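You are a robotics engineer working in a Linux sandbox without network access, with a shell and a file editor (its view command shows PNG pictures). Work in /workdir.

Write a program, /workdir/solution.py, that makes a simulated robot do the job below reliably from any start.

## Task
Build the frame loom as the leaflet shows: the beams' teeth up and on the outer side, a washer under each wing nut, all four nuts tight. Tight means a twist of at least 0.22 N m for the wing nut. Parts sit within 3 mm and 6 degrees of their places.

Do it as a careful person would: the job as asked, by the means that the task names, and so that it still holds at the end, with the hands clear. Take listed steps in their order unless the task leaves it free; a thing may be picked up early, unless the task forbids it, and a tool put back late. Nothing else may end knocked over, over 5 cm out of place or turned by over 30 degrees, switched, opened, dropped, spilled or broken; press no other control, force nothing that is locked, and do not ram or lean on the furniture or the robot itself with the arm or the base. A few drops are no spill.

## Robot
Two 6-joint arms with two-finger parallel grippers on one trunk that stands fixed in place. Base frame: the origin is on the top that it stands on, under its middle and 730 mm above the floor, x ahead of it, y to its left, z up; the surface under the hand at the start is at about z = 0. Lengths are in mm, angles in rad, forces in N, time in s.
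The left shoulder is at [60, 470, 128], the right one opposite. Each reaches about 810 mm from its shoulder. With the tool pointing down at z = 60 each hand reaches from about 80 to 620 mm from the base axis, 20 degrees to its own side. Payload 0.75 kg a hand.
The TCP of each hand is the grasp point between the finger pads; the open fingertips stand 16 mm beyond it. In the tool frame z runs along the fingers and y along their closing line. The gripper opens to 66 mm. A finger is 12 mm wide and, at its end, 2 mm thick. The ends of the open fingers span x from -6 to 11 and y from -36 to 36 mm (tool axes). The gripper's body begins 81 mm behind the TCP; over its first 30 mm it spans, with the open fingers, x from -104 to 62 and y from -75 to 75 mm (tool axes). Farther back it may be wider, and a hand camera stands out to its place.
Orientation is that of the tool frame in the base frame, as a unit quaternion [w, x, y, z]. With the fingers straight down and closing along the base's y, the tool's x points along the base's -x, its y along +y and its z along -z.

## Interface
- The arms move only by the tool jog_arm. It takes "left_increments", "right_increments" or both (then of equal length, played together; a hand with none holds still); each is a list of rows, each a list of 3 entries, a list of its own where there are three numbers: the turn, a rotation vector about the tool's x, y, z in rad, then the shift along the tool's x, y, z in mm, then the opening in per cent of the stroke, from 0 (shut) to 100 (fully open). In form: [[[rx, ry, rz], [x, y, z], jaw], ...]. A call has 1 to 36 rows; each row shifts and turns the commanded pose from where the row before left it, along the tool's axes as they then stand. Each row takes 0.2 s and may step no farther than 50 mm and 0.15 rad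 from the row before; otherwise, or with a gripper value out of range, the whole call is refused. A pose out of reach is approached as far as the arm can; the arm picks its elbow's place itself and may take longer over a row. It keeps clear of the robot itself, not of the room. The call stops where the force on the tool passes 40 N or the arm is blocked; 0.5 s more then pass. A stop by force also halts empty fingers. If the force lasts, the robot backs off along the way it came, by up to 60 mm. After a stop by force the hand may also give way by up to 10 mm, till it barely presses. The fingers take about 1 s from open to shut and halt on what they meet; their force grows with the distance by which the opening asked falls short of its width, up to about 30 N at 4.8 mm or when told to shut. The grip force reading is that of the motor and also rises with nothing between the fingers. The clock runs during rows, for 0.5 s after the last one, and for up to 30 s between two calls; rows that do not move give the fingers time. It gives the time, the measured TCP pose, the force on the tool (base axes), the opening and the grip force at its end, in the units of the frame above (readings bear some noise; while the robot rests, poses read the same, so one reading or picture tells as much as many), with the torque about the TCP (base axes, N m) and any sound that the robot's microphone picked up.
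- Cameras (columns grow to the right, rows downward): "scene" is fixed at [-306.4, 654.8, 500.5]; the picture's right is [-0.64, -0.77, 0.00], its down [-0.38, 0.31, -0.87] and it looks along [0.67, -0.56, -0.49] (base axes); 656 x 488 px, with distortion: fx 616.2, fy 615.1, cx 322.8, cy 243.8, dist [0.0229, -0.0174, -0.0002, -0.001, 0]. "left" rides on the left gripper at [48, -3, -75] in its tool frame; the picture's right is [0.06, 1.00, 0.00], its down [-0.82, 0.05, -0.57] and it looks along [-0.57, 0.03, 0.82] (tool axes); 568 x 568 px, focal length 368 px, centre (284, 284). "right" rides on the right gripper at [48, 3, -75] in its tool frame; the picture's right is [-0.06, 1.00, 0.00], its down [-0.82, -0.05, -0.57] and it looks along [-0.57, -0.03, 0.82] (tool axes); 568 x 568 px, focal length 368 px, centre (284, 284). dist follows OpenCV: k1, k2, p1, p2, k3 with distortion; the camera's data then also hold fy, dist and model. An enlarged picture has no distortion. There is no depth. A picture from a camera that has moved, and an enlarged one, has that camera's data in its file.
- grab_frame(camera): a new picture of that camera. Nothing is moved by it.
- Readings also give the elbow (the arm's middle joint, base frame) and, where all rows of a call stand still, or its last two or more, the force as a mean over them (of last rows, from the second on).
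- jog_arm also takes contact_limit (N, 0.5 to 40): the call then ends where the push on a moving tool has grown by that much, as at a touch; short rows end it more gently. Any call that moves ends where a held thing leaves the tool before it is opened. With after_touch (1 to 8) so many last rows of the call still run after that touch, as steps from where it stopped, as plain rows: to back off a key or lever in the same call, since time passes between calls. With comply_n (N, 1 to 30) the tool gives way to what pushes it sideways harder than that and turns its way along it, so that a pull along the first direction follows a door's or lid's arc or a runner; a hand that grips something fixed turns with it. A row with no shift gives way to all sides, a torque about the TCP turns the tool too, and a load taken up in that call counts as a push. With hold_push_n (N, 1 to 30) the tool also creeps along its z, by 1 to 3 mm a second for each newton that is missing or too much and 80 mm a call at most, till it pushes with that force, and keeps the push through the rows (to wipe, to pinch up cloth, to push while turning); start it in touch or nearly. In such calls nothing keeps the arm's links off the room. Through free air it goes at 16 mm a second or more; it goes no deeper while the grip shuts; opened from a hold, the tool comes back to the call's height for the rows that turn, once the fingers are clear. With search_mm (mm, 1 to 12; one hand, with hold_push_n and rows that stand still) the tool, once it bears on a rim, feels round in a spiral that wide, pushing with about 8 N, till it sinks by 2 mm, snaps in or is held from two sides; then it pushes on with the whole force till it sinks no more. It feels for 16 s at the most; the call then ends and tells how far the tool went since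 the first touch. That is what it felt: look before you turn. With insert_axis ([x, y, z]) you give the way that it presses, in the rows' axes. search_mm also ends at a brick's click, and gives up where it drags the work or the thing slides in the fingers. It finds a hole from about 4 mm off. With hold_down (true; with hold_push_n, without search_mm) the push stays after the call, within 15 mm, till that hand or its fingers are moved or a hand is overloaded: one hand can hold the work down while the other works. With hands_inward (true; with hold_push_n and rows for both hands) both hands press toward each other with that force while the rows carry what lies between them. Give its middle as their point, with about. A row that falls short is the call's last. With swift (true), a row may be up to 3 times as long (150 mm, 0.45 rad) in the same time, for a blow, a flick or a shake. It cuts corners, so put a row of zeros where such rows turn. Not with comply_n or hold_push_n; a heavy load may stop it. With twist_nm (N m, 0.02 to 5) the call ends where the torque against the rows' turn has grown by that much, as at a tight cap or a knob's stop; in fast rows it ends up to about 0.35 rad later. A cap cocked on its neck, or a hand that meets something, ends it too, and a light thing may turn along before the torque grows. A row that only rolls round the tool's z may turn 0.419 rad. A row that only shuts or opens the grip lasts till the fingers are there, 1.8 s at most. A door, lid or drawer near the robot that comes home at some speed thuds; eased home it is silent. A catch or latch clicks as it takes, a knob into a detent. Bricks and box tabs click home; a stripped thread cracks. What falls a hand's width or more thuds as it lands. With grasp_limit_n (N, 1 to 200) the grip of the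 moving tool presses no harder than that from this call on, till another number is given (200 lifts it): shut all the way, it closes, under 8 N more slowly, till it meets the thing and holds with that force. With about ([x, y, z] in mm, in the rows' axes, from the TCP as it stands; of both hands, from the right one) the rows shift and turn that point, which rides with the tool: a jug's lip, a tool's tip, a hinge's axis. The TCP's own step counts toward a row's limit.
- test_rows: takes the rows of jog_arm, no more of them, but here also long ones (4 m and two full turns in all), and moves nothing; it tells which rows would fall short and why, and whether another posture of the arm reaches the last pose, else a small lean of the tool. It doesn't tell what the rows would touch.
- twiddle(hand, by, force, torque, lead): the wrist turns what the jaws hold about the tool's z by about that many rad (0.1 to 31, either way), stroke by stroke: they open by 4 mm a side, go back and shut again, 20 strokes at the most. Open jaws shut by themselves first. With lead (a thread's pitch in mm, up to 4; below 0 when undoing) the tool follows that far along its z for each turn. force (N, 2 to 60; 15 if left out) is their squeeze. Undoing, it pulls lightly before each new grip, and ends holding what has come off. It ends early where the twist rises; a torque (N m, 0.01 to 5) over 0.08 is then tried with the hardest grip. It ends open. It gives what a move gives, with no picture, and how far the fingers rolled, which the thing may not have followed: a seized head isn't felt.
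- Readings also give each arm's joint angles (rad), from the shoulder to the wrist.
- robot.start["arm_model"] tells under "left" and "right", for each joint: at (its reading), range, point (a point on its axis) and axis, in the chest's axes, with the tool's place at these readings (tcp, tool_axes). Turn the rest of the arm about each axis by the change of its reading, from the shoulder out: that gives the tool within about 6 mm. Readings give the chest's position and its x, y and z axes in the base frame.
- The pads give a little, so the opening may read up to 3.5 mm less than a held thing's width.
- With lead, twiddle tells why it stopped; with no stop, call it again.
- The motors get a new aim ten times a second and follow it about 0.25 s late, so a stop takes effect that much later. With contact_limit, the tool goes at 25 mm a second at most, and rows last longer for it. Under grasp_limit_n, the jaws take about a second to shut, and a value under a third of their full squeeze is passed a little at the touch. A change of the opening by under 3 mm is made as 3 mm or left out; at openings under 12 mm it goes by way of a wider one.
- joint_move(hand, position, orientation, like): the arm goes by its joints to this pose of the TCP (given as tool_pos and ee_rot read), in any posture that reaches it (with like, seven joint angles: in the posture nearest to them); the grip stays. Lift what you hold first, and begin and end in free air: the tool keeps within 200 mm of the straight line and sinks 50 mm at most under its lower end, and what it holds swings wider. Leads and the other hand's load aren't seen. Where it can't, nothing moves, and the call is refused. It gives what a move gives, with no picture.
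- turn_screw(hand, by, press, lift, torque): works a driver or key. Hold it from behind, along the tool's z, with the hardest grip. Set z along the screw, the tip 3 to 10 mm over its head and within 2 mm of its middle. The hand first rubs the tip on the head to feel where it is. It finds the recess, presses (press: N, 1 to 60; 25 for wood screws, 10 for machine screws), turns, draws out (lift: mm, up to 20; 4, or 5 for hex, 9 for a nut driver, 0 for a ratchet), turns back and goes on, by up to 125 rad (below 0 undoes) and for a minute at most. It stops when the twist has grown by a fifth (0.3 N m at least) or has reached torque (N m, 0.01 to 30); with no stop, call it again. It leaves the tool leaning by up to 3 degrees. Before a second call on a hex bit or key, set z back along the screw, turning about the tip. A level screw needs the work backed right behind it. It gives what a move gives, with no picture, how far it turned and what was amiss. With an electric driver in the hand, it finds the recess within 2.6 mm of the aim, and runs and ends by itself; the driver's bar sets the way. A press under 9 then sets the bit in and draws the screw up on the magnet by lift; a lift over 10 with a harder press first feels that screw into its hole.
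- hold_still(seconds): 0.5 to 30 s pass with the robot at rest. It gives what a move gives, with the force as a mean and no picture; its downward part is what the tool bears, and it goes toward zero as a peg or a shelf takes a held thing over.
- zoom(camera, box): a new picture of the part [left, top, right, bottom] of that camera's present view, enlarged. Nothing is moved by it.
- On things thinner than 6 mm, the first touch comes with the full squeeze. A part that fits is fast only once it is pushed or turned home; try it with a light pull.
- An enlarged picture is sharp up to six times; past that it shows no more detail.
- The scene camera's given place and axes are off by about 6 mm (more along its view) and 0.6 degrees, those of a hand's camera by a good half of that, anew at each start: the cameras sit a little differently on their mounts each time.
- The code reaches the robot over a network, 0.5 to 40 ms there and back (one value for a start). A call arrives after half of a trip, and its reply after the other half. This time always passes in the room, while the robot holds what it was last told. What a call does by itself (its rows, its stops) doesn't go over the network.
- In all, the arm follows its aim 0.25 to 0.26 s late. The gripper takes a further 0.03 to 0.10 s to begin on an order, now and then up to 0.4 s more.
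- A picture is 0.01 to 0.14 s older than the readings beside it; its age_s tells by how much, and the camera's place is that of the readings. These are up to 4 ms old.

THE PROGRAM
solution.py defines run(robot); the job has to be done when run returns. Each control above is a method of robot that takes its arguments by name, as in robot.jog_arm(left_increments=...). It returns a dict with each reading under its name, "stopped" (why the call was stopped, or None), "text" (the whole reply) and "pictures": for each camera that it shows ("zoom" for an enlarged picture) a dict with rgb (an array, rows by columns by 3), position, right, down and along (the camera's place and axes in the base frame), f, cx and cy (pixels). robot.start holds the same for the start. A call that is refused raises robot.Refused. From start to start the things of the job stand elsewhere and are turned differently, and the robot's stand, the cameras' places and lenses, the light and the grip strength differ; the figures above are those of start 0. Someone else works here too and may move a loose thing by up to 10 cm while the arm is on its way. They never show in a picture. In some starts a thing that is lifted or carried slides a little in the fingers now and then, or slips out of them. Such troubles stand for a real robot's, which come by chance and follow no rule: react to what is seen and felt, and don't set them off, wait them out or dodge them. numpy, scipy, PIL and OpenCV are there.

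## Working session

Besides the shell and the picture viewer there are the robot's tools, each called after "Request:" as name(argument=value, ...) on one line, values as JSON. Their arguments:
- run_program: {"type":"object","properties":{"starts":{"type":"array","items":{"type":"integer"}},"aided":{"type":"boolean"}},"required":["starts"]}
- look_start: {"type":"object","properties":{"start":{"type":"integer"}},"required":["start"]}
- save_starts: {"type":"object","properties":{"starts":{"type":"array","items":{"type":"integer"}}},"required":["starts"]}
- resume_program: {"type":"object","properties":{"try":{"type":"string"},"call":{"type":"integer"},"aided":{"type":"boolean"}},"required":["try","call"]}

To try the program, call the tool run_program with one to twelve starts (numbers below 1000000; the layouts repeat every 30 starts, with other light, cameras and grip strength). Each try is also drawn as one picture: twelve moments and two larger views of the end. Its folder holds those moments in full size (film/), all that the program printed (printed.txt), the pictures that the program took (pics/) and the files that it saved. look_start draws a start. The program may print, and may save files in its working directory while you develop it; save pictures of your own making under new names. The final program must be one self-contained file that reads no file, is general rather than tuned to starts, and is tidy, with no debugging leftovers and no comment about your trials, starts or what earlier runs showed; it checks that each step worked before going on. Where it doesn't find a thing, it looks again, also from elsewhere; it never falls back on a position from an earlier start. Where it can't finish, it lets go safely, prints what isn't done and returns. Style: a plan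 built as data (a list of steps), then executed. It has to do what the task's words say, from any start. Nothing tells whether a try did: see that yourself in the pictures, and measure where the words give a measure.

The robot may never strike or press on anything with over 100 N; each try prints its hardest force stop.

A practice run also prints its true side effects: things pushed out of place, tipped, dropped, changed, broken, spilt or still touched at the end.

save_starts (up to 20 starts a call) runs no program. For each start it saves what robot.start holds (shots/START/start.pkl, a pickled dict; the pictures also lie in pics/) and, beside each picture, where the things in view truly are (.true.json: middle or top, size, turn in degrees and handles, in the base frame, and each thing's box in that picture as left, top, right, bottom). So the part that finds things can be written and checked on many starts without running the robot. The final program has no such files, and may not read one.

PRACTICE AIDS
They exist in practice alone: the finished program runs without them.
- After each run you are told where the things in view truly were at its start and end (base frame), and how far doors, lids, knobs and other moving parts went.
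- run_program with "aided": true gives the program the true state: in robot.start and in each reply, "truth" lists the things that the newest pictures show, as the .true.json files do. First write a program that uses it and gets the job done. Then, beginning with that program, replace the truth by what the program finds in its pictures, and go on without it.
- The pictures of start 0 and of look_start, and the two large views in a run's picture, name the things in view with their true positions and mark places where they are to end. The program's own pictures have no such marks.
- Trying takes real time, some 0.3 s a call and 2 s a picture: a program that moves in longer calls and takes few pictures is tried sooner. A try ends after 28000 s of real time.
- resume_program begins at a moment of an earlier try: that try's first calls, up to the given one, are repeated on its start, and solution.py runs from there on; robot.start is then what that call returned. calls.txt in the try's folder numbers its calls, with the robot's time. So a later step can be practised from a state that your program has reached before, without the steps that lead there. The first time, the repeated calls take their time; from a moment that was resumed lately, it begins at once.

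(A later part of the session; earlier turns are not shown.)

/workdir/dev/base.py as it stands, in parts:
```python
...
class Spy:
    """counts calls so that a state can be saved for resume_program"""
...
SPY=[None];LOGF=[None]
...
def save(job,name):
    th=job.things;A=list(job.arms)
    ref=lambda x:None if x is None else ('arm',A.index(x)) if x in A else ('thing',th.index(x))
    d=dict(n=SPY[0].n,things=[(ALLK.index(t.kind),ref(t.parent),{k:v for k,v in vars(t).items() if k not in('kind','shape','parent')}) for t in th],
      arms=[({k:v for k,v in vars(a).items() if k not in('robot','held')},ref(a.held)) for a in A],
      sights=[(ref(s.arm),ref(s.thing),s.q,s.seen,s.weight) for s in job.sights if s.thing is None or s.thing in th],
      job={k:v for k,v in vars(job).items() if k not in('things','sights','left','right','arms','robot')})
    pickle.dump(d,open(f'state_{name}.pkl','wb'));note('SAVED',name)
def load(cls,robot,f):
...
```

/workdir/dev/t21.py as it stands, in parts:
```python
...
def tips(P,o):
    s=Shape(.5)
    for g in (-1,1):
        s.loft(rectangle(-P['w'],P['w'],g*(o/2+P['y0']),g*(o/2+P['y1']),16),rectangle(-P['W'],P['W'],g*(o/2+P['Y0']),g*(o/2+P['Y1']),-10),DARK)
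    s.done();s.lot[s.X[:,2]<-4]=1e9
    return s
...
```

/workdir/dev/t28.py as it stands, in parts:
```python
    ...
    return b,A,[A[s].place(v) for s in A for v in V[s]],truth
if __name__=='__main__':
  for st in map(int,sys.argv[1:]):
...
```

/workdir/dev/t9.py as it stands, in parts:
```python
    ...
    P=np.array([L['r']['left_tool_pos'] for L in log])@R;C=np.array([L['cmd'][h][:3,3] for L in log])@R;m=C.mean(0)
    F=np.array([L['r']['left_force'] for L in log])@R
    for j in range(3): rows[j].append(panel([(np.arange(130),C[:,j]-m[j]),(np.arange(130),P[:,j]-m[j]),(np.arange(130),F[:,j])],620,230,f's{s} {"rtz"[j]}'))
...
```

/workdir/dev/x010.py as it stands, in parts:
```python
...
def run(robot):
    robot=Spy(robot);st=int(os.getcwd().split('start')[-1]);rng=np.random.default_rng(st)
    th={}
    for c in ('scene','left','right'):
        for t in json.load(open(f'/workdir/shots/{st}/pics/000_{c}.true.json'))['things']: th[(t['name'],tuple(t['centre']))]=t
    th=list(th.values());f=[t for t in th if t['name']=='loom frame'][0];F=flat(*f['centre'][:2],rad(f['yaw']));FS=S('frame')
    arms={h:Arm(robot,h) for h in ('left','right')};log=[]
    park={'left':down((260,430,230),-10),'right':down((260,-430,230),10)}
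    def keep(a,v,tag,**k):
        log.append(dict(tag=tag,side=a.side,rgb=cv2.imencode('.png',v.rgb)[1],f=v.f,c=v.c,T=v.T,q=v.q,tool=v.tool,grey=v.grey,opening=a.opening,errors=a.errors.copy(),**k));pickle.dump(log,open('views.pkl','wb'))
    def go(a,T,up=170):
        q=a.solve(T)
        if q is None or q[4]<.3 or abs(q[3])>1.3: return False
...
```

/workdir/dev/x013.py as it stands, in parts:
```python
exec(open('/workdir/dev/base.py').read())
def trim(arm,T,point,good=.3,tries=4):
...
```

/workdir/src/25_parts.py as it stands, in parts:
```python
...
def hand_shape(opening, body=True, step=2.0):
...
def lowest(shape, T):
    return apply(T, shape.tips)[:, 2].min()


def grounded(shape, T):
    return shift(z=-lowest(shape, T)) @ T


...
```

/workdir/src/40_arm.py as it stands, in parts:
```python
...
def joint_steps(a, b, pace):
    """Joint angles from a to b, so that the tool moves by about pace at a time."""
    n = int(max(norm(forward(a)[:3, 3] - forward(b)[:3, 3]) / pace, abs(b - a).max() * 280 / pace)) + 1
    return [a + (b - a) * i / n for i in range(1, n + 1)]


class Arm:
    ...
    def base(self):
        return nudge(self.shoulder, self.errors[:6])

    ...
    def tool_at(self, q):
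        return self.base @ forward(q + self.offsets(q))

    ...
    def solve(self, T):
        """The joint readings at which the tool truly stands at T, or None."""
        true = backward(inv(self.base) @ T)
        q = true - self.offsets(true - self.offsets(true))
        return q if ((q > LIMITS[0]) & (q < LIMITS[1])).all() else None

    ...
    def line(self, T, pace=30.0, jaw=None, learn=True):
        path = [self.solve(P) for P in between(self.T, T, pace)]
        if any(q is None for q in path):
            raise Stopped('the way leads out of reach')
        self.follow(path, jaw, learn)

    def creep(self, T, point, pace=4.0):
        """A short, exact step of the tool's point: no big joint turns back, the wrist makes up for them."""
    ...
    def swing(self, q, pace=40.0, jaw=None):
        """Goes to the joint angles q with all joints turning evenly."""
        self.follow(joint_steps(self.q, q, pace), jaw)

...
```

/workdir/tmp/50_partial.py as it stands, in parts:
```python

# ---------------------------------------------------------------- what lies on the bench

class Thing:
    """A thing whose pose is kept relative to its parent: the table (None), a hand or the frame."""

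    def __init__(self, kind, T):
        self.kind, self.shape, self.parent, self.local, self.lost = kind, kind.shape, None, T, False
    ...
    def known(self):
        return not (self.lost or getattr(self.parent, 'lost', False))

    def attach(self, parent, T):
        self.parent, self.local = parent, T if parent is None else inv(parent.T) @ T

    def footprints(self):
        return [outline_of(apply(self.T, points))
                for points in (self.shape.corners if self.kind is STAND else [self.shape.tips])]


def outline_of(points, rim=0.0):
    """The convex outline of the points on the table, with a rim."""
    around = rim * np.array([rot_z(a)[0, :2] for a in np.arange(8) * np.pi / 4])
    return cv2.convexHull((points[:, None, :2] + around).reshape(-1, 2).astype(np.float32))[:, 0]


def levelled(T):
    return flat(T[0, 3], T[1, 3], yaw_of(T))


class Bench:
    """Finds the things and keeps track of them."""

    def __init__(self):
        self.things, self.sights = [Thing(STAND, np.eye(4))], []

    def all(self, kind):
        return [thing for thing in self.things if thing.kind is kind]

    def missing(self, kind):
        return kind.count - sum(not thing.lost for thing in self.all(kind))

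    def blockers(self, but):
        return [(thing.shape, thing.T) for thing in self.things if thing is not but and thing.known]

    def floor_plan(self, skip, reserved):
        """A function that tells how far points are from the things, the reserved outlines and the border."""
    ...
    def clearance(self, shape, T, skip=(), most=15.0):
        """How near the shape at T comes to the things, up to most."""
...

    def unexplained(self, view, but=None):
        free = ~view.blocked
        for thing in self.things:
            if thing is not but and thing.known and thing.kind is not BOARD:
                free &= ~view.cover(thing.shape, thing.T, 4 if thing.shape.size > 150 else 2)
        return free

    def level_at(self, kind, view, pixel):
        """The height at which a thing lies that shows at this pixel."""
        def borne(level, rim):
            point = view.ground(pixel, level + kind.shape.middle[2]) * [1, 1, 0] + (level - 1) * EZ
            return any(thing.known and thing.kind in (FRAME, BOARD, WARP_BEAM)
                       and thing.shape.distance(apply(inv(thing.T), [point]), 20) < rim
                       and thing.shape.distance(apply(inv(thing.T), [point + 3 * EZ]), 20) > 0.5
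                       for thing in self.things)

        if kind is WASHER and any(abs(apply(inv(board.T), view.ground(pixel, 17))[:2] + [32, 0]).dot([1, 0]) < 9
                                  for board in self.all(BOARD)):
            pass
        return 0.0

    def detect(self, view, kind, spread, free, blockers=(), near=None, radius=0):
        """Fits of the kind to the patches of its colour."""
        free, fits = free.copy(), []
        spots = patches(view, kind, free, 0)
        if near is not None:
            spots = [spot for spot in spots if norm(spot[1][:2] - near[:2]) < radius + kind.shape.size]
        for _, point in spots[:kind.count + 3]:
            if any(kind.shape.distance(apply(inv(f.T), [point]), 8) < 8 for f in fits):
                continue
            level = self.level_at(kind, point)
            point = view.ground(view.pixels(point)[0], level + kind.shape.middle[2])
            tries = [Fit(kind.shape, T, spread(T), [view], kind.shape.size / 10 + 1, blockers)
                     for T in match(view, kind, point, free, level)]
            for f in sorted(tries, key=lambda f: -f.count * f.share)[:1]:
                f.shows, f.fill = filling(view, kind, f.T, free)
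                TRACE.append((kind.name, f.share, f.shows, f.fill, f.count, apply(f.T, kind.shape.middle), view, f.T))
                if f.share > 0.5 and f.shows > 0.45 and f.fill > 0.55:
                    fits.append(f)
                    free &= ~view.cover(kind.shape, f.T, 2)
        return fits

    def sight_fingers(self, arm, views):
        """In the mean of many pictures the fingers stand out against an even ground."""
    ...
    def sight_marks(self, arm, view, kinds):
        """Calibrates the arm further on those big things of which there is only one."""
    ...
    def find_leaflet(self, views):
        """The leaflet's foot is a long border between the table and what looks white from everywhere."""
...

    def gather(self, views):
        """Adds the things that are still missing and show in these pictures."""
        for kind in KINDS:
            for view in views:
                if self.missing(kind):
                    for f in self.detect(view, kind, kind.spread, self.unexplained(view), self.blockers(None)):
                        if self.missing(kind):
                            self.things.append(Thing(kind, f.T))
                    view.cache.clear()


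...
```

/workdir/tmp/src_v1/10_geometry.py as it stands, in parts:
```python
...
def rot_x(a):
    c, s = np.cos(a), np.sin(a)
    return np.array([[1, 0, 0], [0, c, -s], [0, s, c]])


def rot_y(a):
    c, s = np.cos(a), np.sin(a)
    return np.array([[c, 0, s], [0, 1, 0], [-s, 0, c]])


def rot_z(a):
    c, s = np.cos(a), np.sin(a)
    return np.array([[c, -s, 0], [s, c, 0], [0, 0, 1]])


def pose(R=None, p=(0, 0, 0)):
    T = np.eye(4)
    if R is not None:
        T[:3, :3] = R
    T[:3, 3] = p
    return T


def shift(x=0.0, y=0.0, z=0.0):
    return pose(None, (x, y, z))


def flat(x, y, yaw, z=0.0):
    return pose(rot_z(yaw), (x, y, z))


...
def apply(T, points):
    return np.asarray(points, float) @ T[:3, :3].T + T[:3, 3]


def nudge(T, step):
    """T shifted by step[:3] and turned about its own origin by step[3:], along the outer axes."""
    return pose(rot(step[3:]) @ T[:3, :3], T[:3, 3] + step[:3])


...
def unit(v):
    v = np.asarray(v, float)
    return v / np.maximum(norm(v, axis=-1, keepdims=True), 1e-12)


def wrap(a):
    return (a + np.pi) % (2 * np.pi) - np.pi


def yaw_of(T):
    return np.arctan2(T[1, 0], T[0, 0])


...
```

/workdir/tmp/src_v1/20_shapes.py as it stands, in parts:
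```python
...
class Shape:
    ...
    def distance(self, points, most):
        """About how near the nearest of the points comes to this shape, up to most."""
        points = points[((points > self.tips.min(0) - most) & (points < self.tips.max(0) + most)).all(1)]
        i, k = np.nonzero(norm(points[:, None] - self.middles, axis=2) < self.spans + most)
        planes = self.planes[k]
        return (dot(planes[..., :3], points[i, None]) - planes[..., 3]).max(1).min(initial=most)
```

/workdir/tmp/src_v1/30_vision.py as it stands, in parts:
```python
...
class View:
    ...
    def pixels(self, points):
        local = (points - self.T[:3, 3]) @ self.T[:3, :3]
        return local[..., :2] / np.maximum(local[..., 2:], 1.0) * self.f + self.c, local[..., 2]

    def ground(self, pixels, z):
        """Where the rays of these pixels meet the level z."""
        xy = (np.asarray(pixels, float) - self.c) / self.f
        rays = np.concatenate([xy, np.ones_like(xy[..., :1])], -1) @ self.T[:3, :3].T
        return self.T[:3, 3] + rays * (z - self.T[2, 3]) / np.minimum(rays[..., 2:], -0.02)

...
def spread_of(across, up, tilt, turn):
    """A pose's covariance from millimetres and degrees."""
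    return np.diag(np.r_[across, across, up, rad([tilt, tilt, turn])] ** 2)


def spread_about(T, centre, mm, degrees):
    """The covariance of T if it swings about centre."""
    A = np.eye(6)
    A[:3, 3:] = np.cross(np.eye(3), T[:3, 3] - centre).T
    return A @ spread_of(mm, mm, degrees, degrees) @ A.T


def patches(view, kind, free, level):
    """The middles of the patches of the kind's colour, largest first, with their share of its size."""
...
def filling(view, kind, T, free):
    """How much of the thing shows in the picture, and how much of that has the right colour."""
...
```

```bash
cd /workdir; python - <<'E'
s=open('tmp/50_partial.py').read()
a=s.index("    def level_at(self"); b=s.index("    def detect(self")
s=s[:a]+'''    def level_at(self, kind, view, pixel):
        """The height at which a thing lies that shows at this pixel."""
        levels = [0.0]
        for thing in self.things:
            if kind.shape.size < 50 and thing.known and thing.kind in (FRAME, BOARD, WARP_BEAM):
                for corners in thing.shape.corners:
                    top = apply(thing.T, corners)
                    point = view.ground(pixel, top[:, 2].max() + kind.shape.middle[2])
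                    if np.ptp(corners, axis=0)[:2].min() > 20 and cv2.pointPolygonTest(outline_of(top), point[:2], False) > 0:
                        across = apply(inv(thing.T), view.ground(pixel, 17))[0]
                        railed = kind is WASHER and thing.kind is BOARD and abs(abs(across) - 32) < 9
                        levels.append(top[:, 2].max() + 8 * railed)
        return max(levels)

'''+s[b:]
s=s.replace("""spread, free, blockers=(), near=None, radius=0):""","""spread, free, blockers=()):""")
s=s.replace("""        spots = patches(view, kind, free, 0)
        if near is not None:
            spots = [spot for spot in spots if norm(spot[1][:2] - near[:2]) < radius + kind.shape.size]
        for _, point in spots[:kind.count + 3]:
""","""        for _, point in patches(view, kind, free, 0)[:kind.count + 3]:
""")
s=s.replace("""            level = self.level_at(kind, point)
            point = view.ground(view.pixels(point)[0], level + kind.shape.middle[2])
""","""            pixel = view.pixels(point)[0]
            level = self.level_at(kind, view, pixel)
            point = view.ground(pixel, level + kind.shape.middle[2])
""")
s=s.replace("""    def unexplained(self, view, but=None):
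        free = ~view.blocked
        for thing in self.things:
            if thing is not but and thing.known and thing.kind is not BOARD:
""","""    def unexplained(self, view, but=None, through=(BOARD,)):
        free = ~view.blocked
        for thing in self.things:
            if thing is not but and thing.known and thing.kind not in through:
""")
a=s.index("    def gather(self")
s=s[:a]+'''    def gather(self, views, through=(BOARD,)):
        """Adds the things that are missing and show in these pictures, also on top of the kinds in through."""
        for kind, view in product(KINDS, views):
            if self.missing(kind):
                free = self.unexplained(view, through=[other for other in through if other is not kind])
                for f in self.detect(view, kind, kind.spread, free, self.blockers(None))[:self.missing(kind)]:
                    if len(self.all(kind)) < kind.count:
                        self.things.append(Thing(kind, f.T))
                    else:
                        lost = [thing for thing in self.all(kind) if thing.lost]
                        thing = min(lost, key=lambda thing: norm(thing.T[:3, 3] - f.T[:3, 3]))
                        note('found', thing, gap(thing.T, f.T))
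                        thing.attach(None, f.T)
                        thing.lost = False
                view.cache.clear()
        for board in self.all(BOARD):
            if sum(apply(inv(board.T), washer.middle)[0] for washer in self.all(WASHER) if self.on_rail(washer)) > 0:
                board.local = board.local @ flat(0, 0, np.pi)

    def on_rail(self, thing):
        return thing.kind is WASHER and thing.middle[2] > 12 and any(
            (abs(apply(inv(board.T), thing.middle)) < [45, 90, 30]).all() for board in self.all(BOARD))

    def doubt(self, view):
        """Marks the loose things as lost that ought to show in this picture and do not."""
        for thing in self.things:
            if thing.kind in KINDS and thing.known and thing.parent is None:
                free = self.unexplained(view, thing)
                shows, fill = filling(view, thing.kind, thing.T, free)
                if shows > 0.5 and fill < 0.65:
                    f = Fit(thing.shape, thing.T, thing.kind.spread(thing.T), [view], 8, self.blockers(thing))
                    thing.lost = f.share < 0.4
                    note('doubt', thing, shows, fill, f.share)


TRACE = []
'''
s=s.replace("""# ---------------------------------------------------------------- what lies on the bench

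""","""# ---------------------------------------------------------------- what lies on the bench

FLOOR = (90, -330), (610, 520)


""")
s=s.replace("""def levelled(T):
    return flat(T[0, 3], T[1, 3], yaw_of(T))
""","""def levelled(T):
    return flat(T[0, 3], T[1, 3], yaw_of(T))


def squared(T):
    \"\"\"The orientation of T, turned the least so that its steepest axis is plumb.\"\"\"
    steepest = T[:3, np.argmax(abs(T[2, :3]))]
    axis = np.cross(steepest * np.sign(steepest[2]), EZ)
    return rot(unit(axis) * np.arcsin(norm(axis))) @ T[:3, :3]
""")
open('src/50_bench.py','w').write(s)
E
cat > src/60_hands.py <<'E'


# ---------------------------------------------------------------- reaching and looking

# x, y (mirrored for the right arm), z; heading, pitch and roll of the hand in degrees
HIGH_STATIONS = [(326, 133, 361, 155, 30, 0), (433, 257, 311, -155, 35, 0), (326, 377, 341, -155, 30, 0),
                 (189, 205, 312, -155, 25, 0), (176, 109, 295, 90, 15, 0), (337, 220, 325, 0, 0, 0)]
LOW_STATIONS = [(390, 190, 205, -55, 5, 10), (340, 150, 205, 60, 0, -10), (300, 230, 140, 0, -15, 0),
                (290, 110, 160, 40, 15, 15), (320, 140, 150, -25, -5, -18), (410, 240, 125, 70, 10, 0),
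                (410, 230, 125, -75, 10, 0), (250, 130, 125, 20, -20, 0)]
PARKED = (260, 470, 230, 0, 0, 0)


class Trouble(Exception):
    """Something did not go as planned; the step looks again and tries anew."""


def pointing(p, yaw, pitch=0.0, roll=0.0):
    """A pose of the tool with the fingers down; at yaw 0 its camera is on the robot's side."""
    return pose(rot_z(yaw) @ np.diag([-1.0, 1, -1]) @ rot_y(pitch) @ rot_x(roll), p)


def heading(arm, point):
    return np.arctan2(point[1] - arm.shoulder[1, 3], point[0] - arm.shoulder[0, 3])


def station(arm, x, y, z, yaw, pitch, roll):
    side = 1 if arm.side == 'left' else -1
    return pointing((x, side * y, z), heading(arm, (x, side * y)) + side * rad(yaw), rad(pitch), side * rad(roll))


def strain(arm, *poses):
    """How awkward the worst of the poses is for the arm; infinite out of reach."""
    worst = 0.0
    for q in map(arm.solve, poses):
        if q is None or q[4] < 0.3 or q[2] < 0.6:
            return np.inf
        worst = max(worst, 4 * max(0, 1.1 - q[2]) + max(0, abs(q[5]) - 2.2) + 2 * max(0, 0.7 - q[4]) + 0.5 * abs(q[3]))
    return worst


class Eyes(Bench):
    """Takes the two hands and their cameras round among the things."""

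    def __init__(self, robot):
        super().__init__()
        self.robot = robot
        self.left, self.right = self.arms = Arm(robot, 'left'), Arm(robot, 'right')

    def room(self, arm, T, jaw, most):
        """How near the hand at T, and what it holds, come to the other things."""
        most = self.clearance(hand_shape(round(jaw)), T, [arm.held], most)
        return self.clearance(arm.held.shape, T @ arm.held.local, [arm.held], most) if arm.held else most

    def over(self, arm, T, height):
        """Joint angles for T lifted till all of the hand is at this height, and drawn in if need be."""
        low = min([lowest(hand_shape(STROKE), T)] + ([lowest(arm.held.shape, T @ arm.held.local)] if arm.held else []))
        inward = -rot_z(heading(arm, T[:3, 3])) @ EX
        for back in range(0, 200, 15):
            q = arm.solve(shift(*(back * inward + max(0, height - low) * EZ)) @ T)
            if q is not None and q[2] > 0.55:
                return q
        return None

    def travel(self, arm, T, jaw=None):
        """Takes the hand to T, over whatever lies between; the other hand makes way first."""
        if norm(T[:2, 3] - station(arm, *PARKED)[:2, 3]) > 1:
            self.park(self.left if arm is self.right else self.right)
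        goal = arm.solve(T)
        widest, routes = max(arm.opening, jaw or 0), []
        middle = station(arm, 340, 250, 190, 0, 0, 0)
        for height, via in ((30, []), (62, []), (85, []), (140, []), (140, [middle]), (220, [middle])):
            stops = [arm.q] + [self.over(arm, P, height) for P in (arm.T, *via, T)] + [goal]
            if all(q is not None for q in stops):
                way = [arm.tool_at(q) for a, b in zip(stops[1:], stops[2:-1]) for q in joint_steps(a, b, 20)]
                room = min(min(self.room(arm, P, widest, 14), lowest(hand_shape(STROKE), P)) for P in way)
                routes.append((room, stops))
                if room >= 14:
                    break
        if not routes:
            raise Trouble('a place is out of reach')
        room, stops = max(routes, key=lambda route: route[0])
        note('travel', arm.side, T, 'room', room, len(routes))
        for a, b in zip(stops, stops[1:]):
            if abs(a - b).max() > 0.004:
                arm.swing(b, jaw=jaw if a is not stops[0] else None)
        if jaw is not None and arm.jaw != jaw:
            arm.grip(jaw)

    def park(self, arm):
        if norm(arm.T[:2, 3] - station(arm, *PARKED)[:2, 3]) > 60:
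            self.travel(arm, station(arm, *PARKED))

    def survey(self):
        """Calibrates both arms on the things while looking round, and finds all the things."""
        views = []
        for arm in self.arms:
            arm.swing(arm.solve(station(arm, *PARKED)), jaw=STROKE)
        for arm, marks in zip(self.arms, ((FRAME, STICK, BAR), (BOARD, FRAME, STICK))):
            own = []
            for stop in HIGH_STATIONS + LOW_STATIONS:
                arm.swing(arm.solve(station(arm, *stop)))
                arm.rest()
                own.append(arm.look())
            arm.swing(arm.solve(station(arm, *PARKED)))
            self.sight_fingers(arm, own)
            for view in own:
                self.sight_marks(arm, view, marks)
            views += [(arm, view) for view in own]
        views = [arm.place(view) for arm, view in views]
        self.find_leaflet(views)
        self.gather(views)

    def lookouts(self, point):
        """Poses from which a camera sees the table round the point, then those that take in all of it."""
        near = []
        for arm, yaw in product(self.arms, range(-150, 151, 50)):
            T = pointing((0, 0, 0), heading(arm, point) + rad(yaw), rad(20))
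            T = shift(point[0], point[1]) @ T @ arm.mount @ shift(z=-270) @ inv(arm.mount)
            if strain(arm, T) < 1.5 and self.room(arm, T, STROKE, 30) >= 30:
                near.append((strain(arm, T) + abs(yaw) / 200, arm, T))
        near = [way[1:] for way in sorted(near, key=lambda way: way[0])]
        return near[:5:2] + [(arm, station(arm, *stop)) for stops in (HIGH_STATIONS, LOW_STATIONS)
                             for arm in self.arms for stop in stops]

    def review(self, arm):
        """Brings what is known up to date with a picture from where the hand is."""
        arm.rest()
        view = arm.look()
        self.doubt(view)
        self.gather([view])
        self.gather([view], (BOARD, FRAME, WARP_BEAM))

    def search(self, kind):
        """Looks round till all things of the kind are known."""
        lost = [thing.middle for thing in self.all(kind) if thing.lost]
        for arm, T in self.lookouts(lost[0] if lost else (300, 0)):
            if not self.missing(kind):
                break
            if not arm.held:
                self.travel(arm, T, STROKE)
                self.review(arm)

    def fit(self, thing, view, guess, spread, mm):
        """Corrects the thing's pose by a picture; tells whether it was there."""
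        f = Fit(thing.shape, guess, spread, [view], mm, self.blockers(thing))
        note('fit', view, thing, f)
        if f.share < 0.55 or f.count < 30:
            return False
        thing.attach(thing.parent, f.T)
        return True

    def locate(self, arm, thing):
        """Measures a thing that lies under the hand."""
        arm.rest()
        for look in range(2):
            spread = spread_of(4, 0.15 if thing.kind is WASHER else 1, 4 if thing.kind is NUT else 0.3, 5)
            if self.fit(thing, arm.look(apply(thing.T, thing.shape.tips), 6), thing.T, spread, 6):
                return
            thing.lost, was = True, thing.T
            if not look:
                self.review(arm)
            if thing.lost or norm(gap(was, thing.T) / [15, 15, 15, 0.6, 0.6, 9]) > 1:
                break
        raise Trouble('the %s is not where it was' % thing.kind.name)

    def locate_held(self, arm):
        """Measures how the thing lies in the fingers, in which it may have slid."""
        thing, axes = arm.held, np.kron(np.eye(2), arm.T[:3, :3])
        spin = 5 if thing.kind is NUT else 1
        deep, roll = (0.15, 1) if thing.kind is WASHER else (2, 0.5 if thing.shape.size < 50 else 0.1)
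        tight = axes @ np.diag(np.r_[2, 0.4, deep, rad([roll, 4, spin])] ** 2) @ axes.T
        loose = axes @ np.diag(np.r_[8, 0.6, 4, rad([2, 15, 2 * spin])] ** 2) @ axes.T

        def glance(rim):
            return arm.look(apply(thing.T, thing.shape.tips), rim)

        if not self.fit(thing, glance(3), thing.T, tight, 3.5):
            view, was = glance(20), thing.T
            fits = [Fit(thing.shape, nudge(was, axes @ np.r_[x, 0, 0, 0, rad(pitch), 0]), loose, [view], 9)
                    for x in (0, -8, 8) for pitch in (0, -20, 20)]
            thing.attach(arm, max(fits, key=lambda f: f.share * f.count).T)
            if not self.fit(thing, glance(3), thing.T, loose, 3.5):
                thing.attach(arm, was)
                raise Trouble('the %s does not lie well in the hand' % thing.kind.name)
        note('in hand', thing.local)


# ---------------------------------------------------------------- picking up and putting down

HOVER = 45.0
RELAY = np.array([270.0, 0, 0])


class Hold:
    """A way to take a thing: the arm, one of its kind's grips, and the hand's yaw and pitch."""

    def __init__(self, arm, thing, grip, yaw, pitch):
        self.arm, self.thing, self.grip, self.yaw, self.pitch = arm, thing, grip, yaw, pitch
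        self.jaw, self.cost = grip.width + 14, 0.0

    @property
    def T(self):
        thing, yaw = self.thing, self.yaw
        if thing.kind is not WASHER:
            across = thing.T[:3, :3] @ self.grip.axis
            yaw += wrap(2 * (np.arctan2(-across[0], across[1]) - yaw)) / 2
        T = pointing(apply(thing.T, self.grip.point), yaw, self.pitch) @ inv(self.grip.pad)
        floor = lowest(thing.shape, thing.T) + 1.2
        if thing.kind is WASHER:
            floor -= 3.2
        return shift(z=max(0, floor - lowest(hand_shape(self.jaw, False), T))) @ T

    @property
    def local(self):
        return inv(self.T) @ self.thing.T


class Hands(Eyes):
    """Carries things from place to place."""

    def holds(self, arms, thing, grips, pitches=(0,)):
        """The ways in which the arms reach the thing, easiest first."""
        ways = []
        for grip in grips:
            across = thing.T[:3, :3] @ grip.axis
            if abs(across[2]) > 0.6:
                continue
            first, step = np.arctan2(-across[0], across[1]), 30 if thing.kind is WASHER else 180
            if self.on_rail(thing):
                first, step = yaw_of(self.all(BOARD)[0].T) + np.pi / 2, 180
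            for arm, pitch, yaw in product(arms, pitches, range(0, 360, step)):
                hold = Hold(arm, thing, grip, first + rad(yaw), rad(pitch))
                T = hold.T
                hold.cost = strain(arm, T, shift(z=HOVER) @ T) + abs(pitch) / 40
                ways += [hold] * bool(hold.cost < np.inf)
        return sorted(ways, key=lambda hold: hold.cost)

    def admits(self, T, jaw, width, skip):
        """Whether there is room for the hand to come down to T and shut there."""
        hand = hand_shape(round(jaw))
        return apply(T, hand.tips)[hand.tips[:, 2] < -60, 2].min() > 8 and all(
            self.clearance(shape, shift(z=up) @ T, skip, 3) > 1.5
            for shape, up in ((hand, 2), (hand_shape(width), 2), (hand, 20), (hand, HOVER)))

    def fits_in(self, hold, skip=()):
        """Whether there is room for the hold, with the fingers opened a little less if need be."""
        for spare in (14, 9, 6):
            hold.jaw = hold.grip.width + spare
            if self.admits(hold.T, hold.jaw, hold.grip.width, [hold.thing, *skip]):
                return True
        return False

    def lower(self, arm, T, last=(6, 2, 0)):
        """Comes down on T in shorter and shorter steps, each of which corrects the one before."""
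        arm.line(shift(z=13) @ T, 15)
        for up in last:
            arm.creep(shift(z=up) @ T, TIP)

    def pick(self, hold):
        arm, thing, width = hold.arm, hold.thing, hold.grip.width
        self.travel(arm, shift(z=HOVER) @ hold.T, min(STROKE, width + 30))
        self.locate(arm, thing)
        if strain(arm, hold.T) == np.inf or not self.fits_in(hold):
            raise Trouble('the %s does not lie as it seemed to' % thing.kind.name)
        arm.line(shift(z=27) @ hold.T, jaw=hold.jaw)
        self.lower(arm, hold.T)
        note('grip error', inv(hold.T) @ arm.T)
        arm.grip(0)
        note('opening', arm.opening, width)
        if not width - 4.5 < arm.opening < width + 1.5:
            arm.grip(hold.jaw)
            arm.line(shift(z=HOVER) @ arm.T)
            raise Trouble('the fingers missed the %s' % thing.kind.name)
        local = inv(arm.T) @ thing.T
        point, across = apply(local, hold.grip.point), local[:3, :3] @ hold.grip.axis
        turn = np.cross(across, EY) * np.sign(across[1]) * (thing.kind is not WASHER and hold.grip is not NUT.grips[0])
        thing.parent, thing.local = arm, pose(rot(turn), point * [1, 0, 1]) @ shift(*-point) @ local
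        arm.held, arm.width = thing, arm.opening

    def release(self, arm, parent=None, spare=12):
        thing, arm.held = arm.held, None
        thing.attach(parent, thing.T)
        arm.grip(min(STROKE, arm.opening + spare))
        arm.line(shift(z=HOVER) @ arm.T, 20)

    def put(self, arm, place):
        """Sets what the hand holds down at this pose."""
        thing = arm.held
        self.travel(arm, shift(z=22) @ place @ inv(thing.local))
        arm.rest()
        self.locate_held(arm)
        T = place @ inv(thing.local)
        self.lower(arm, shift(z=max(0, -lowest(hand_shape(thing.kind.grips[0].width), T)) - 1.2) @ T, (4, 0))
        place = grounded(thing.shape, pose(squared(place), place[:3, 3]))
        self.release(arm)
        thing.attach(None, place)

    def berths(self, thing, attitude, near, reserved):
        """Free places for the thing in this attitude, at any yaw; those near the point and with much room first."""
        spare, shape = self.floor_plan(thing, reserved), thing.shape
        cells = np.stack(np.meshgrid(*[np.arange(*span, 12.0) for span in np.transpose(FLOOR)], 0), -1).reshape(-1, 3)
        cells = cells[spare(cells) > 20]
        places = []
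        for turn in range(-180, 180, 30):
            rest = grounded(shape, pose(rot_z(rad(turn)) @ attitude) @ shift(*-shape.middle))
            room = spare(cells[:, None] + apply(rest, shape.skin[::len(shape.skin) // 60 + 1])).min(1)
            cost = norm((cells - near)[:, :2], axis=1) + 3 * np.maximum(0, 28 - room) + abs(turn) / 6
            places += [(cost[i], cells[i], rest) for i in np.nonzero(room > 13)[0]]
        for _, cell, rest in sorted(places, key=lambda place: place[0])[:900]:
            yield shift(*cell) @ rest

    def berth(self, arm, thing, local, attitude, near, wanted, reserved=()):
        """The best of the berths at which the arm can set the thing down, held so, and which is wanted."""
        width = abs(apply(local, thing.shape.tips)[:, 1]).max() * 2
        for place in self.berths(thing, attitude, near, reserved):
            T = place @ inv(local)
            if strain(arm, T, shift(z=HOVER) @ T) < 1.2:
                there = Thing(thing.kind, grounded(thing.shape, pose(squared(place), place[:3, 3])))
                if wanted(there) and self.admits(T, min(width, 35) + 12, round(min(width, 35)), [thing]):
                    return place
        return None

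    def move(self, thing, near, wanted, reserved=()):
        """Takes the thing to a berth near the point; tells whether there was a way."""
        for hold in self.holds(self.arms, thing, thing.kind.grips, (0, -20, 20)):
            if hold.cost < 2.5 and self.fits_in(hold):
                place = self.berth(hold.arm, thing, hold.local, squared(thing.T), near, wanted, reserved)
                if place is not None:
                    note('MOVE', thing, hold.arm.side, thing.middle, '->', place)
                    self.pick(hold)
                    self.put(hold.arm, place)
                    return True
        return False

    def slants(self, thing, skip=()):
        """Holds of a thing on its side with the hand leaning over its top, so that it can be stood up."""
        ways = self.holds(self.arms, thing, thing.kind.grips[1:], (-36, -29, -22, 22, 29, 36))
        ways = [hold for hold in ways if hold.T[:3, 2] @ thing.T[:3, 2] < 0 and hold.cost < 2.2]
        for hold in sorted(ways, key=lambda hold: hold.cost - abs(hold.pitch) * 3):
            if self.fits_in(hold, skip):
                yield hold

    def stand_up(self, thing, near, wanted):
        """Sets a thing that lies on its side upright near the point; tells whether there was a way."""
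        for hold in self.slants(thing):
            turn = np.cross(thing.T[:3, 2], EZ)
            for lean in (33, 38):
                angle = abs(hold.pitch) + rad(lean)
                place = self.berth(hold.arm, thing, hold.local, rot(unit(turn) * angle) @ squared(thing.T), near, wanted)
                if place is not None and angle > rad(62 if thing.kind is NUT else 69):
                    note('STAND', thing, hold.arm.side, deg(hold.pitch), lean, thing.middle, '->', place)
                    self.pick(hold)
                    self.put(hold.arm, place)
                    return True
        return False
E
cat > src/70_loom.py <<'E'


# ---------------------------------------------------------------- the loom

REACH = 535.0
PECKS = [(0, 0), (0, 0), (1, 0), (-1, 0), (0, 1), (0, -1), (1.2, 1.2), (-1.2, -1.2), (-1.2, 1.2), (1.2, -1.2)]


class Seat:
    """A part's place on the frame, the yaws in which it fits, and how far it slides on to get there."""

    def __init__(self, kind, x, y, z, yaws, depth):
        self.kind, self.depth = kind, depth
        self.poses = [flat(x, y, rad(yaw), z) for yaw in yaws]


class Loom(Hands):
    """Mounts the parts on the frame. The left hand mounts; the right hand passes it what lies on its side."""

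    @property
    def frame(self):
        return self.all(FRAME)[0]

    def loose(self, kind):
        things = [thing for thing in self.all(kind) if thing.parent is None and not thing.lost]
        return sorted(things, key=lambda thing: norm(thing.middle - self.frame.middle))

    def seating(self, seat, local):
        """The pose in the frame at which the left hand best seats a part that it holds so, and the strain."""
        ways = []
        for place in seat.poses:
            T = self.frame.T @ place @ inv(local)
            cost = strain(self.left, T, shift(z=seat.depth + 30) @ T)
            if cost < np.inf:
                cost += 0.4 * (1 + T[:3, 0] @ unit(self.frame.middle - T[:3, 3]))
                cost += 9 * (seat.kind is NUT and self.left.solve(T)[5] > -0.4)
                ways.append((cost, T, place))
        for cost, T, place in sorted(ways, key=lambda way: way[0]):
            if self.clearance(hand_shape(STROKE), T, [thing for thing in self.things if thing.kind in KINDS]) > 8:
                return place, cost
        return None, np.inf

    def mounting_hold(self, thing, seat, most, skip=()):
        """A hold of the left hand with which the thing can go straight to its seat."""
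        if thing.upright:
            for hold in self.holds([self.left], thing, thing.kind.grips[:1]):
                if hold.cost < most and self.fits_in(hold, skip) and self.seating(seat, hold.local)[1] < 3:
                    return hold
        return None

    def fetch(self, seat):
        """Gets a part for the seat into the left hand."""
        for _ in range(5):
            if not self.loose(seat.kind):
                self.search(seat.kind)
            things = self.loose(seat.kind)
            for thing in things:
                hold = self.mounting_hold(thing, seat, 1.6)
                if hold:
                    return self.pick(hold)
            if not self.prepare(things, seat):
                break
        raise Trouble('no %s can be taken' % seat.kind.name)

    def prepare(self, things, seat):
        """Makes one move that brings one of the things nearer to being mounted; tells whether there was one."""
        def ready(there):
            return self.mounting_hold(there, seat, 0.7, [thing])

        def slanting(there):
            return any(abs(hold.pitch) > 0.6 and hold.cost < 1.5 for hold in self.slants(there, [thing]))

        for thing in things:
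            if self.move(thing, RELAY, ready) if thing.upright else self.stand_up(thing, RELAY, ready):
                return True
        for thing in things:
            if not thing.upright and self.move(thing, thing.middle, slanting):
                return True
        return False

    def locate_frame(self, arm, view):
        guess = levelled(self.frame.T)
        spread = spread_about(guess, view.T[:3, 3], 1.5, 0.3) + spread_of(3, 0, 0, 1.5)
        if not any(self.fit(self.frame, view, guess, spread * (mm / 5) ** 2, mm) for mm in (5, 16)):
            self.frame.lost = True
            raise Trouble('the frame is not where it was')

    def approach(self, seat):
        """Carries the part to just over its seat; gives a function for the hand's pose at a height over it."""
        arm, thing = self.left, self.left.held
        place = self.seating(seat, thing.local)[0]
        if place is None:
            raise Trouble('the %s cannot be seated as it is held' % thing.kind.name)

        def goal(up):
            return shift(z=up) @ self.frame.T @ place @ inv(thing.local)

        aside = 0 if thing.shape.size < 25 else 16 * np.sign(goal(0)[:3, 1] @ (goal(0)[:3, 3] - self.frame.middle))
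        self.travel(arm, goal(seat.depth + 22) @ shift(y=aside))
        arm.rest()
        self.locate_held(arm)
        self.locate_frame(arm, arm.look(apply(self.frame.T @ place, thing.shape.tips), 45))
        return goal

    def height(self, goal):
        return apply(self.left.T, TIP)[2] - apply(goal(0), TIP)[2]

    def mount(self, seat):
        """Fetches a part and slides it on to its bolts or pegs, or into its slots."""
        arm = self.left
        self.fetch(seat)
        thing = arm.held
        for peck in PECKS:
            goal = self.approach(seat)
            self.lower(arm, shift(*peck) @ goal(seat.depth), (7.5, 4.5, 2.3))
            arm.creep(shift(*peck) @ goal(seat.depth - 5.5), TIP, 1.2)
            note('PECK', thing, peck, self.height(goal) - seat.depth, np.array(arm.robot.last['left_force']))
            if self.height(goal) < seat.depth - 3:
                for _ in range(2):
                    arm.creep(goal(-1.5), TIP, 3)
                    if self.height(goal) < 1:
                        break
                note('HOME', self.height(goal), np.array(arm.robot.last['left_force']))
                if self.height(goal) < 2.5:
                    break
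            arm.line(shift(z=seat.depth + 15 - self.height(goal)) @ arm.T, 6)
        else:
            raise Trouble('the %s does not go on' % thing.kind.name)
        self.release(arm, self.frame)
        self.confirm(thing, seat)

    def confirm(self, thing, seat):
        """Sees that the part sits in its seat."""
        arm = self.left
        place = min(seat.poses, key=lambda place: norm(gap(place, thing.local)[3:]))
        thing.local = place
        arm.rest()
        view = arm.look(apply(thing.T, thing.shape.tips), 40)
        self.locate_frame(arm, view)
        seen = self.fit(thing, view, thing.T, spread_of(1.5, 0.3, 0.5, 1.5), 4)
        note('CONFIRM', thing, seen, inv(place) @ thing.local)
        if not seen or norm(gap(place, thing.local) / [2.5, 2.5, 2.5, 0.08, 0.08, 0.08]) > 1:
            thing.attach(None, thing.T)
            thing.lost = not seen
            raise Trouble('the %s does not sit in its place' % thing.kind.name)
        thing.local = place

    def workable(self, T, reach):
        """Whether the left hand can turn right round over each bolt of a frame at T."""
        bolts = apply(T, [(x, y, BEAM_TOP + 16) for x, y in BOLTS])
        spans = norm(bolts[:, :2] - self.left.shoulder[:2, 3], axis=1)
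        fixed = [thing for thing in self.things if thing.kind not in KINDS]
        return spans.max() < reach and spans.min() > 230 and all(
            thing.shape.distance(apply(inv(thing.T), [bolt + up * EZ]), 200) > 120
            for thing in fixed for bolt in bolts for up in (85, 140))

    def frame_berth(self):
        """A workable place for the frame with little in its way; also what it sweeps over, and what lies there."""
        frame, ways = self.frame, []
        others = [thing for thing in self.things if thing is not frame and thing.parent is None]
        for x, y, turn in product(range(-180, 41, 10), range(-20, 221, 10), (0, -12, 12, -24, 24)):
            T = levelled(nudge(frame.T, np.r_[x, y, 0, 0, 0, rad(turn)]))
            if self.workable(T, REACH):
                sweep = outline_of(np.vstack([apply(P, frame.shape.tips[:, :] ) for P in (frame.T, T)]), 14)
                met = [thing for thing in others
                       if any(cv2.intersectConvexConvex(sweep, outline)[0] > 0 for outline in thing.footprints())]
                if all(thing.kind.grips for thing in met):
                    cost = np.hypot(x, y) + 2 * abs(turn) + sum(50 + thing.shape.size / 2 for thing in met)
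                    ways.append((cost, T, sweep, met))
        if not ways:
            raise Trouble('there is no place for the frame')
        return min(ways, key=lambda way: way[0])[1:]

    def draw_frame(self):
        """Slides the frame to where the left hand reaches all of it, clearing its way first."""
        arm, frame = self.left, self.frame
        for _ in range(8):
            if self.workable(frame.T, REACH + 14):
                return
            place, sweep, met = self.frame_berth()
            note('FRAME', frame.T, '->', place, *met)
            if met:
                wider = [outline_of(np.c_[sweep, 0 * sweep[:, 0]], 8)]
                if not any(self.move(thing, thing.middle, lambda there: True, wider) for thing in met):
                    break
                continue
            holds = [hold for hold in self.holds([arm], frame, FRAME.grips) if self.fits_in(hold)
                     and strain(arm, place @ inv(hold.local)) < 1.5]
            if not holds:
                break
            self.pick(holds[0])
            arm.line(place @ inv(frame.local), 8, learn=False)
            self.release(arm)
            frame.local = levelled(frame.T)
            arm.rest()
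            self.locate_frame(arm, arm.look())
        raise Trouble('the frame cannot be brought within reach')
E
cat > dev/x014.py <<'E'
exec(open('/workdir/dev/base.py').read())
def run(robot):
    robot=SPY[0]=Spy(robot);job=Loom(robot);job.survey();save(job,'survey')
    note('missing',[k.name for k in KINDS if job.missing(k)])
    F=job.frame;s=np.sign(F.T[1,0])
    try:
        job.mount(Seat(WARP_BEAM,130*s,0,RAIL,[0 if s>0 else 180],27));save(job,'beam1')
        job.draw_frame();save(job,'drawn')
        job.mount(Seat(WARP_BEAM,-130*s,0,RAIL,[180 if s>0 else 0],27));save(job,'beam2')
        job.mount(Seat(WASHER,*BOLTS[0],BEAM_TOP,range(0,360,30),12));save(job,'washer1')
        seat=Seat(NUT,*BOLTS[0],BEAM_TOP+1.6,range(0,360,30),10.4)
        job.fetch(seat);job.approach(seat);save(job,'nut')
    except (Trouble,Stopped) as e: note('TROUBLE',e);print(e)
E
cat > dev/fake.py <<'E'
exec(open('/workdir/dev/base.py').read())
def note(what,*a):
    if what in('MOVE','STAND','FRAME'): LOG.append(what[0]+':'+(a[0].kind.name.split()[-1]+a[1][0]+('%d/%d'%(a[2],a[3]) if what=='STAND' else '') if what!='FRAME' else '%d,%d,%d'%(*(a[2][:2,3]-a[0][:2,3]),deg(wrap(yaw_of(a[2])-yaw_of(a[0]))))))
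    if what=='travel' and a[3]<10: LOG.append('room%.0f'%a[3])
LOG=[]
def layout(st):
    T=[]
    for c in('scene','left','right'):
        for t in json.load(open(f'/workdir/shots/{st}/pics/000_{c}.true.json'))['things']:
            if not any(u['name']==t['name'] and norm(np.subtract(u['centre'],t['centre']))<3 for u in T): T.append(t)
    return T
class FArm(Arm):
    def play(s,rows,**o): s.q=s.aim.copy();s.opening=s.jaw if s.jaw else s.pending;CALLS[0]+=1
    @staticmethod
    def friction(q): return np.zeros(6)
CALLS=[0]
class Fake(Loom):
    def __init__(s,st,rng=None):
        class R: pass
        R.start=pickle.load(open(f'/workdir/shots/{st}/start.pkl','rb'));R.last={'left_force':[0]}
        Bench.__init__(s);s.robot=R;s.left,s.right=s.arms=FArm(R,'left'),FArm(R,'right')
        for t in layout(st):
            for k in KINDS:
                if t['name'].endswith(k.name):
                    rest=k.rests[1] if k is NUT else k.rests[0];z=16 if k is WASHER else 8 if k is NUT and t['centre'][2]>12 else 0
                    s.things.append(Thing(k,flat(*t['centre'][:2],rad(t['yaw']),z)@rest))
        F=s.frame;F.local=levelled(F.T);B=s.all(BOARD)[0];B.local=levelled(B.T)
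        s.things.append(Thing(LEAFLET,flat(F.T[0,3]+112 if F.T[0,3]>370 else 482,F.T[1,3],0)));s.gather([])
        for a in s.arms: a.swing(a.solve(station(a,*PARKED)),jaw=STROKE)
    def pick(s,h): h.arm.pending=h.grip.width;Loom.pick(s,h)
    def locate(s,*a): pass
    def locate_held(s,*a): pass
    def locate_frame(s,*a): pass
    def fit(s,*a): return True
    def search(s,k): LOG.append('SEARCH')
FArm.look=lambda *a:None
if __name__=='__main__':
  for st in map(int,sys.argv[1:]):
    LOG.clear();CALLS[0]=0;j=Fake(st);t=time.time();s=np.sign(j.frame.T[1,0])
    try:
        j.mount(Seat(WARP_BEAM,130*s,0,RAIL,[0 if s>0 else 180],27));j.draw_frame();j.mount(Seat(WARP_BEAM,-130*s,0,RAIL,[180 if s>0 else 0],27))
        for b in BOLTS[:len(j.all(WASHER))]: j.mount(Seat(WASHER,*b,BEAM_TOP,range(0,360,30),12))
        for b in BOLTS[:len(j.all(NUT))]: j.mount(Seat(NUT,*b,BEAM_TOP+1.6,range(0,360,30),10.4))
        j.mount(Seat(STICK,-60,0,RAIL,[0,180],13.5))
        for y in(-85,85): j.mount(Seat(BLOCK,25,y,RAIL,[0,180],13.5))
        j.mount(Seat(BAR,25,0,38,[0,180],16))
    except (Trouble,Stopped) as e: LOG.append('TROUBLE '+str(e))
    print(st,'%.0fs'%(time.time()-t),CALLS[0],' '.join(LOG).replace('M:washerr','w'),flush=True)
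E
python dev/fake.py 0 1 2
```

```text
0 0s 21 TROUBLE there is no place for the frame
1 0s 22 TROUBLE there is no place for the frame
2 0s 21 TROUBLE there is no place for the frame
```

```bash
cd /workdir; python - <<'E'
p='src/70_loom.py'; s=open(p).read()
s=s.replace("""                sweep = outline_of(np.vstack([apply(P, frame.shape.tips[:, :] ) for P in (frame.T, T)]), 14)
""","""                sweep = outline_of(np.vstack([start, outline_of(apply(T, frame.shape.tips), 14)]))
""")
s=s.replace("""        frame, ways = self.frame, []
""","""        frame, ways = self.frame, []
        start = outline_of(apply(frame.T, frame.shape.tips))
""")
s=s.replace("""wider = [outline_of(np.c_[sweep, 0 * sweep[:, 0]], 8)]""","""wider = [outline_of(sweep, 8)]""")
s=s.replace("""                       if any(cv2.intersectConvexConvex(sweep, outline)[0] > 0 for outline in thing.footprints())]""","""                       if any(cv2.intersectConvexConvex(sweep, outline)[0] > 0 for outline in outlines)]""")
s=s.replace("""                met = [thing for thing in others
""","""                met = [thing for thing, outlines in others
""")
s=s.replace("""others = [thing for thing in self.things if thing is not frame and thing.parent is None]""","""others = [(thing, thing.footprints()) for thing in self.things if thing is not frame and thing.parent is None]""")
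open(p,'w').write(s)
E
(python dev/fake.py $(seq 0 14) > tmp/f1.txt 2>&1 &  python dev/fake.py $(seq 15 29) > tmp/f2.txt 2>&1; wait); cat tmp/f1.txt tmp/f2.txt | cut -c1-260
```

```text
0 4s 661 F:-50,130,0 M:beaml F:-50,130,0 w w w w S:nutl-29/33 S:nutr36/33 S:nutr-36/33 S:nutr36/33 M:blockr TROUBLE the heddle block does not go on
1 3s 592 F:-50,80,0 M:blockl F:-50,80,0 w w w w S:nutl-36/33 S:nutr-29/33 S:nutr-36/33 TROUBLE the heddle block does not go on
2 4s 681 F:-80,100,0 M:blockl F:-80,100,0 M:stickl F:-80,100,0 w w w w S:nutr-36/33 S:nutr29/33 S:nutr36/33 M:nutr S:nutr-36/33 M:blockr TROUBLE the heddle block does not go on
3 4s 509 F:-60,40,-12 M:blockl F:-60,40,-12 M:stickl F:-60,40,-12 w w w w S:nutr36/33 S:nutr36/33 S:nutr-36/33 M:nutr S:nutr-36/33 TROUBLE the lease stick does not go on
4 5s 679 F:-60,50,-12 M:stickl F:-60,50,-12 w w w w S:nutr36/33 S:nutr36/33 S:nutr-36/33 M:nutl S:nutl-36/33 M:blockr TROUBLE the heddle block does not go on
5 6s 546 F:-50,80,0 M:beaml F:-50,80,0 w w w w S:nutr36/33 M:nutl S:nutr36/33 M:nutr S:nutr36/33 M:nutr S:nutr-36/33 TROUBLE the lease stick does not go on
6 1s 121 F:-70,30,24 TROUBLE the warp beam does not go on
7 4s 644 F:-60,80,0 M:beaml F:-60,80,0 w w w w S:nutl-36/33 S:nutr-36/33 S:nutr-29/33 M:nutr S:nutr-36/33 TROUBLE the heddle block does not go on
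8 2s 331 F:-60,100,0 w w w w S:nutr-36/33 S:nutr-36/33 M:nutr S:nutr36/33 TROUBLE no lease stick can be taken
9 4s 640 F:-70,100,0 M:beaml F:-70,100,0 M:stickl F:-70,100,0 M:nutl F:-70,100,0 w w w w S:nutl36/33 S:nutr-36/33 M:nutr S:nutr-36/33 TROUBLE the heddle block does not go on
10 4s 619 F:-70,80,-12 M:stickl F:-70,80,-12 M:nutl F:-70,80,-12 w w w w S:nutr-29/33 S:nutr-36/33 M:nutl S:nutl36/33 TROUBLE the heddle block does not go on
11 3s 520 F:-70,80,-12 w w w w S:nutr-29/33 S:nutr-36/33 S:nutr-29/33 S:nutr29/33 M:blockr TROUBLE no heddle block can be taken
12 1s 181 F:-70,70,-12 M:stickl F:-70,70,-12 w w w TROUBLE no washer can be taken
13 6s 698 F:-70,90,-12 M:stickl F:-70,90,-12 w w w w S:nutr-36/33 S:nutr-36/33 M:nutl S:nutr-36/33 M:nutr S:nutr36/33 M:blockr M:blockr TROUBLE the heddle block does not go on
14 3s 671 F:-60,0,-12 M:blockl F:-60,0,-12 w w w S:nutl-29/33 S:nutr36/33 S:nutr-36/33 S:nutr36/33 M:blockl TROUBLE the heddle block does not go on
15 0s 90 TROUBLE the warp beam does not go on
16 1s 140 F:-60,0,12 M:stickl F:-60,0,12 TROUBLE the warp beam does not go on
17 1s 152 F:-130,20,24 M:blockl F:-130,20,24 M:stickl F:-130,20,24 TROUBLE the warp beam does not go on
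18 0s 90 TROUBLE the warp beam does not go on
19 3s 378 F:-40,100,0 M:stickl F:-40,100,0 w w w w S:nutr36/33 M:nutr S:nutr36/33 M:nutr S:nutr36/33 TROUBLE no wing nut can be taken
20 4s 666 F:-50,110,0 M:stickl F:-50,110,0 w w w w S:nutr-36/33 S:nutr36/33 S:nutr-29/33 S:nutr-29/33 M:blockl TROUBLE the heddle block does not go on
21 2s 312 F:-80,80,-12 M:stickl F:-80,80,-12 w w w w S:nutl-36/33 S:nutr-36/33 TROUBLE no wing nut can be taken
22 0s 21 TROUBLE there is no place for the frame
23 3s 366 F:-40,30,0 w w w w S:nutr-29/33 M:nutl S:nutl-36/33 M:nutr S:nutr36/33 TROUBLE no wing nut can be taken
24 2s 329 F:-70,90,-12 M:nutl F:-70,90,-12 w w w w S:nutr-36/33 S:nutr36/33 S:nutr-36/33 TROUBLE no wing nut can be taken
25 0s 90 TROUBLE the warp beam does not go on
26 3s 680 F:-70,70,-12 M:nutl F:-70,70,-12 w w w w S:nutl36/33 S:nutr-36/33 S:nutr29/33 M:nutr S:nutr29/33 M:blockr TROUBLE the heddle block does not go on
27 3s 664 F:-60,110,0 M:beaml F:-60,110,0 w w w w S:nutr-29/33 S:nutl-36/33 S:nutr-36/33 S:nutr36/33 M:blockr TROUBLE the heddle block does not go on
28 3s 346 F:-80,80,-12 M:stickl F:-80,80,-12 w w w w S:nutl-29/33 S:nutr36/33 S:nutr-36/33 TROUBLE no wing nut can be taken
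29 3s 361 F:-50,110,0 M:barl F:-50,110,0 M:stickl F:-50,110,0 M:nutl F:-50,110,0 w w w w S:nutr-36/33 S:nutl36/33 S:nutr36/33 TROUBLE no wing nut can be taken
```

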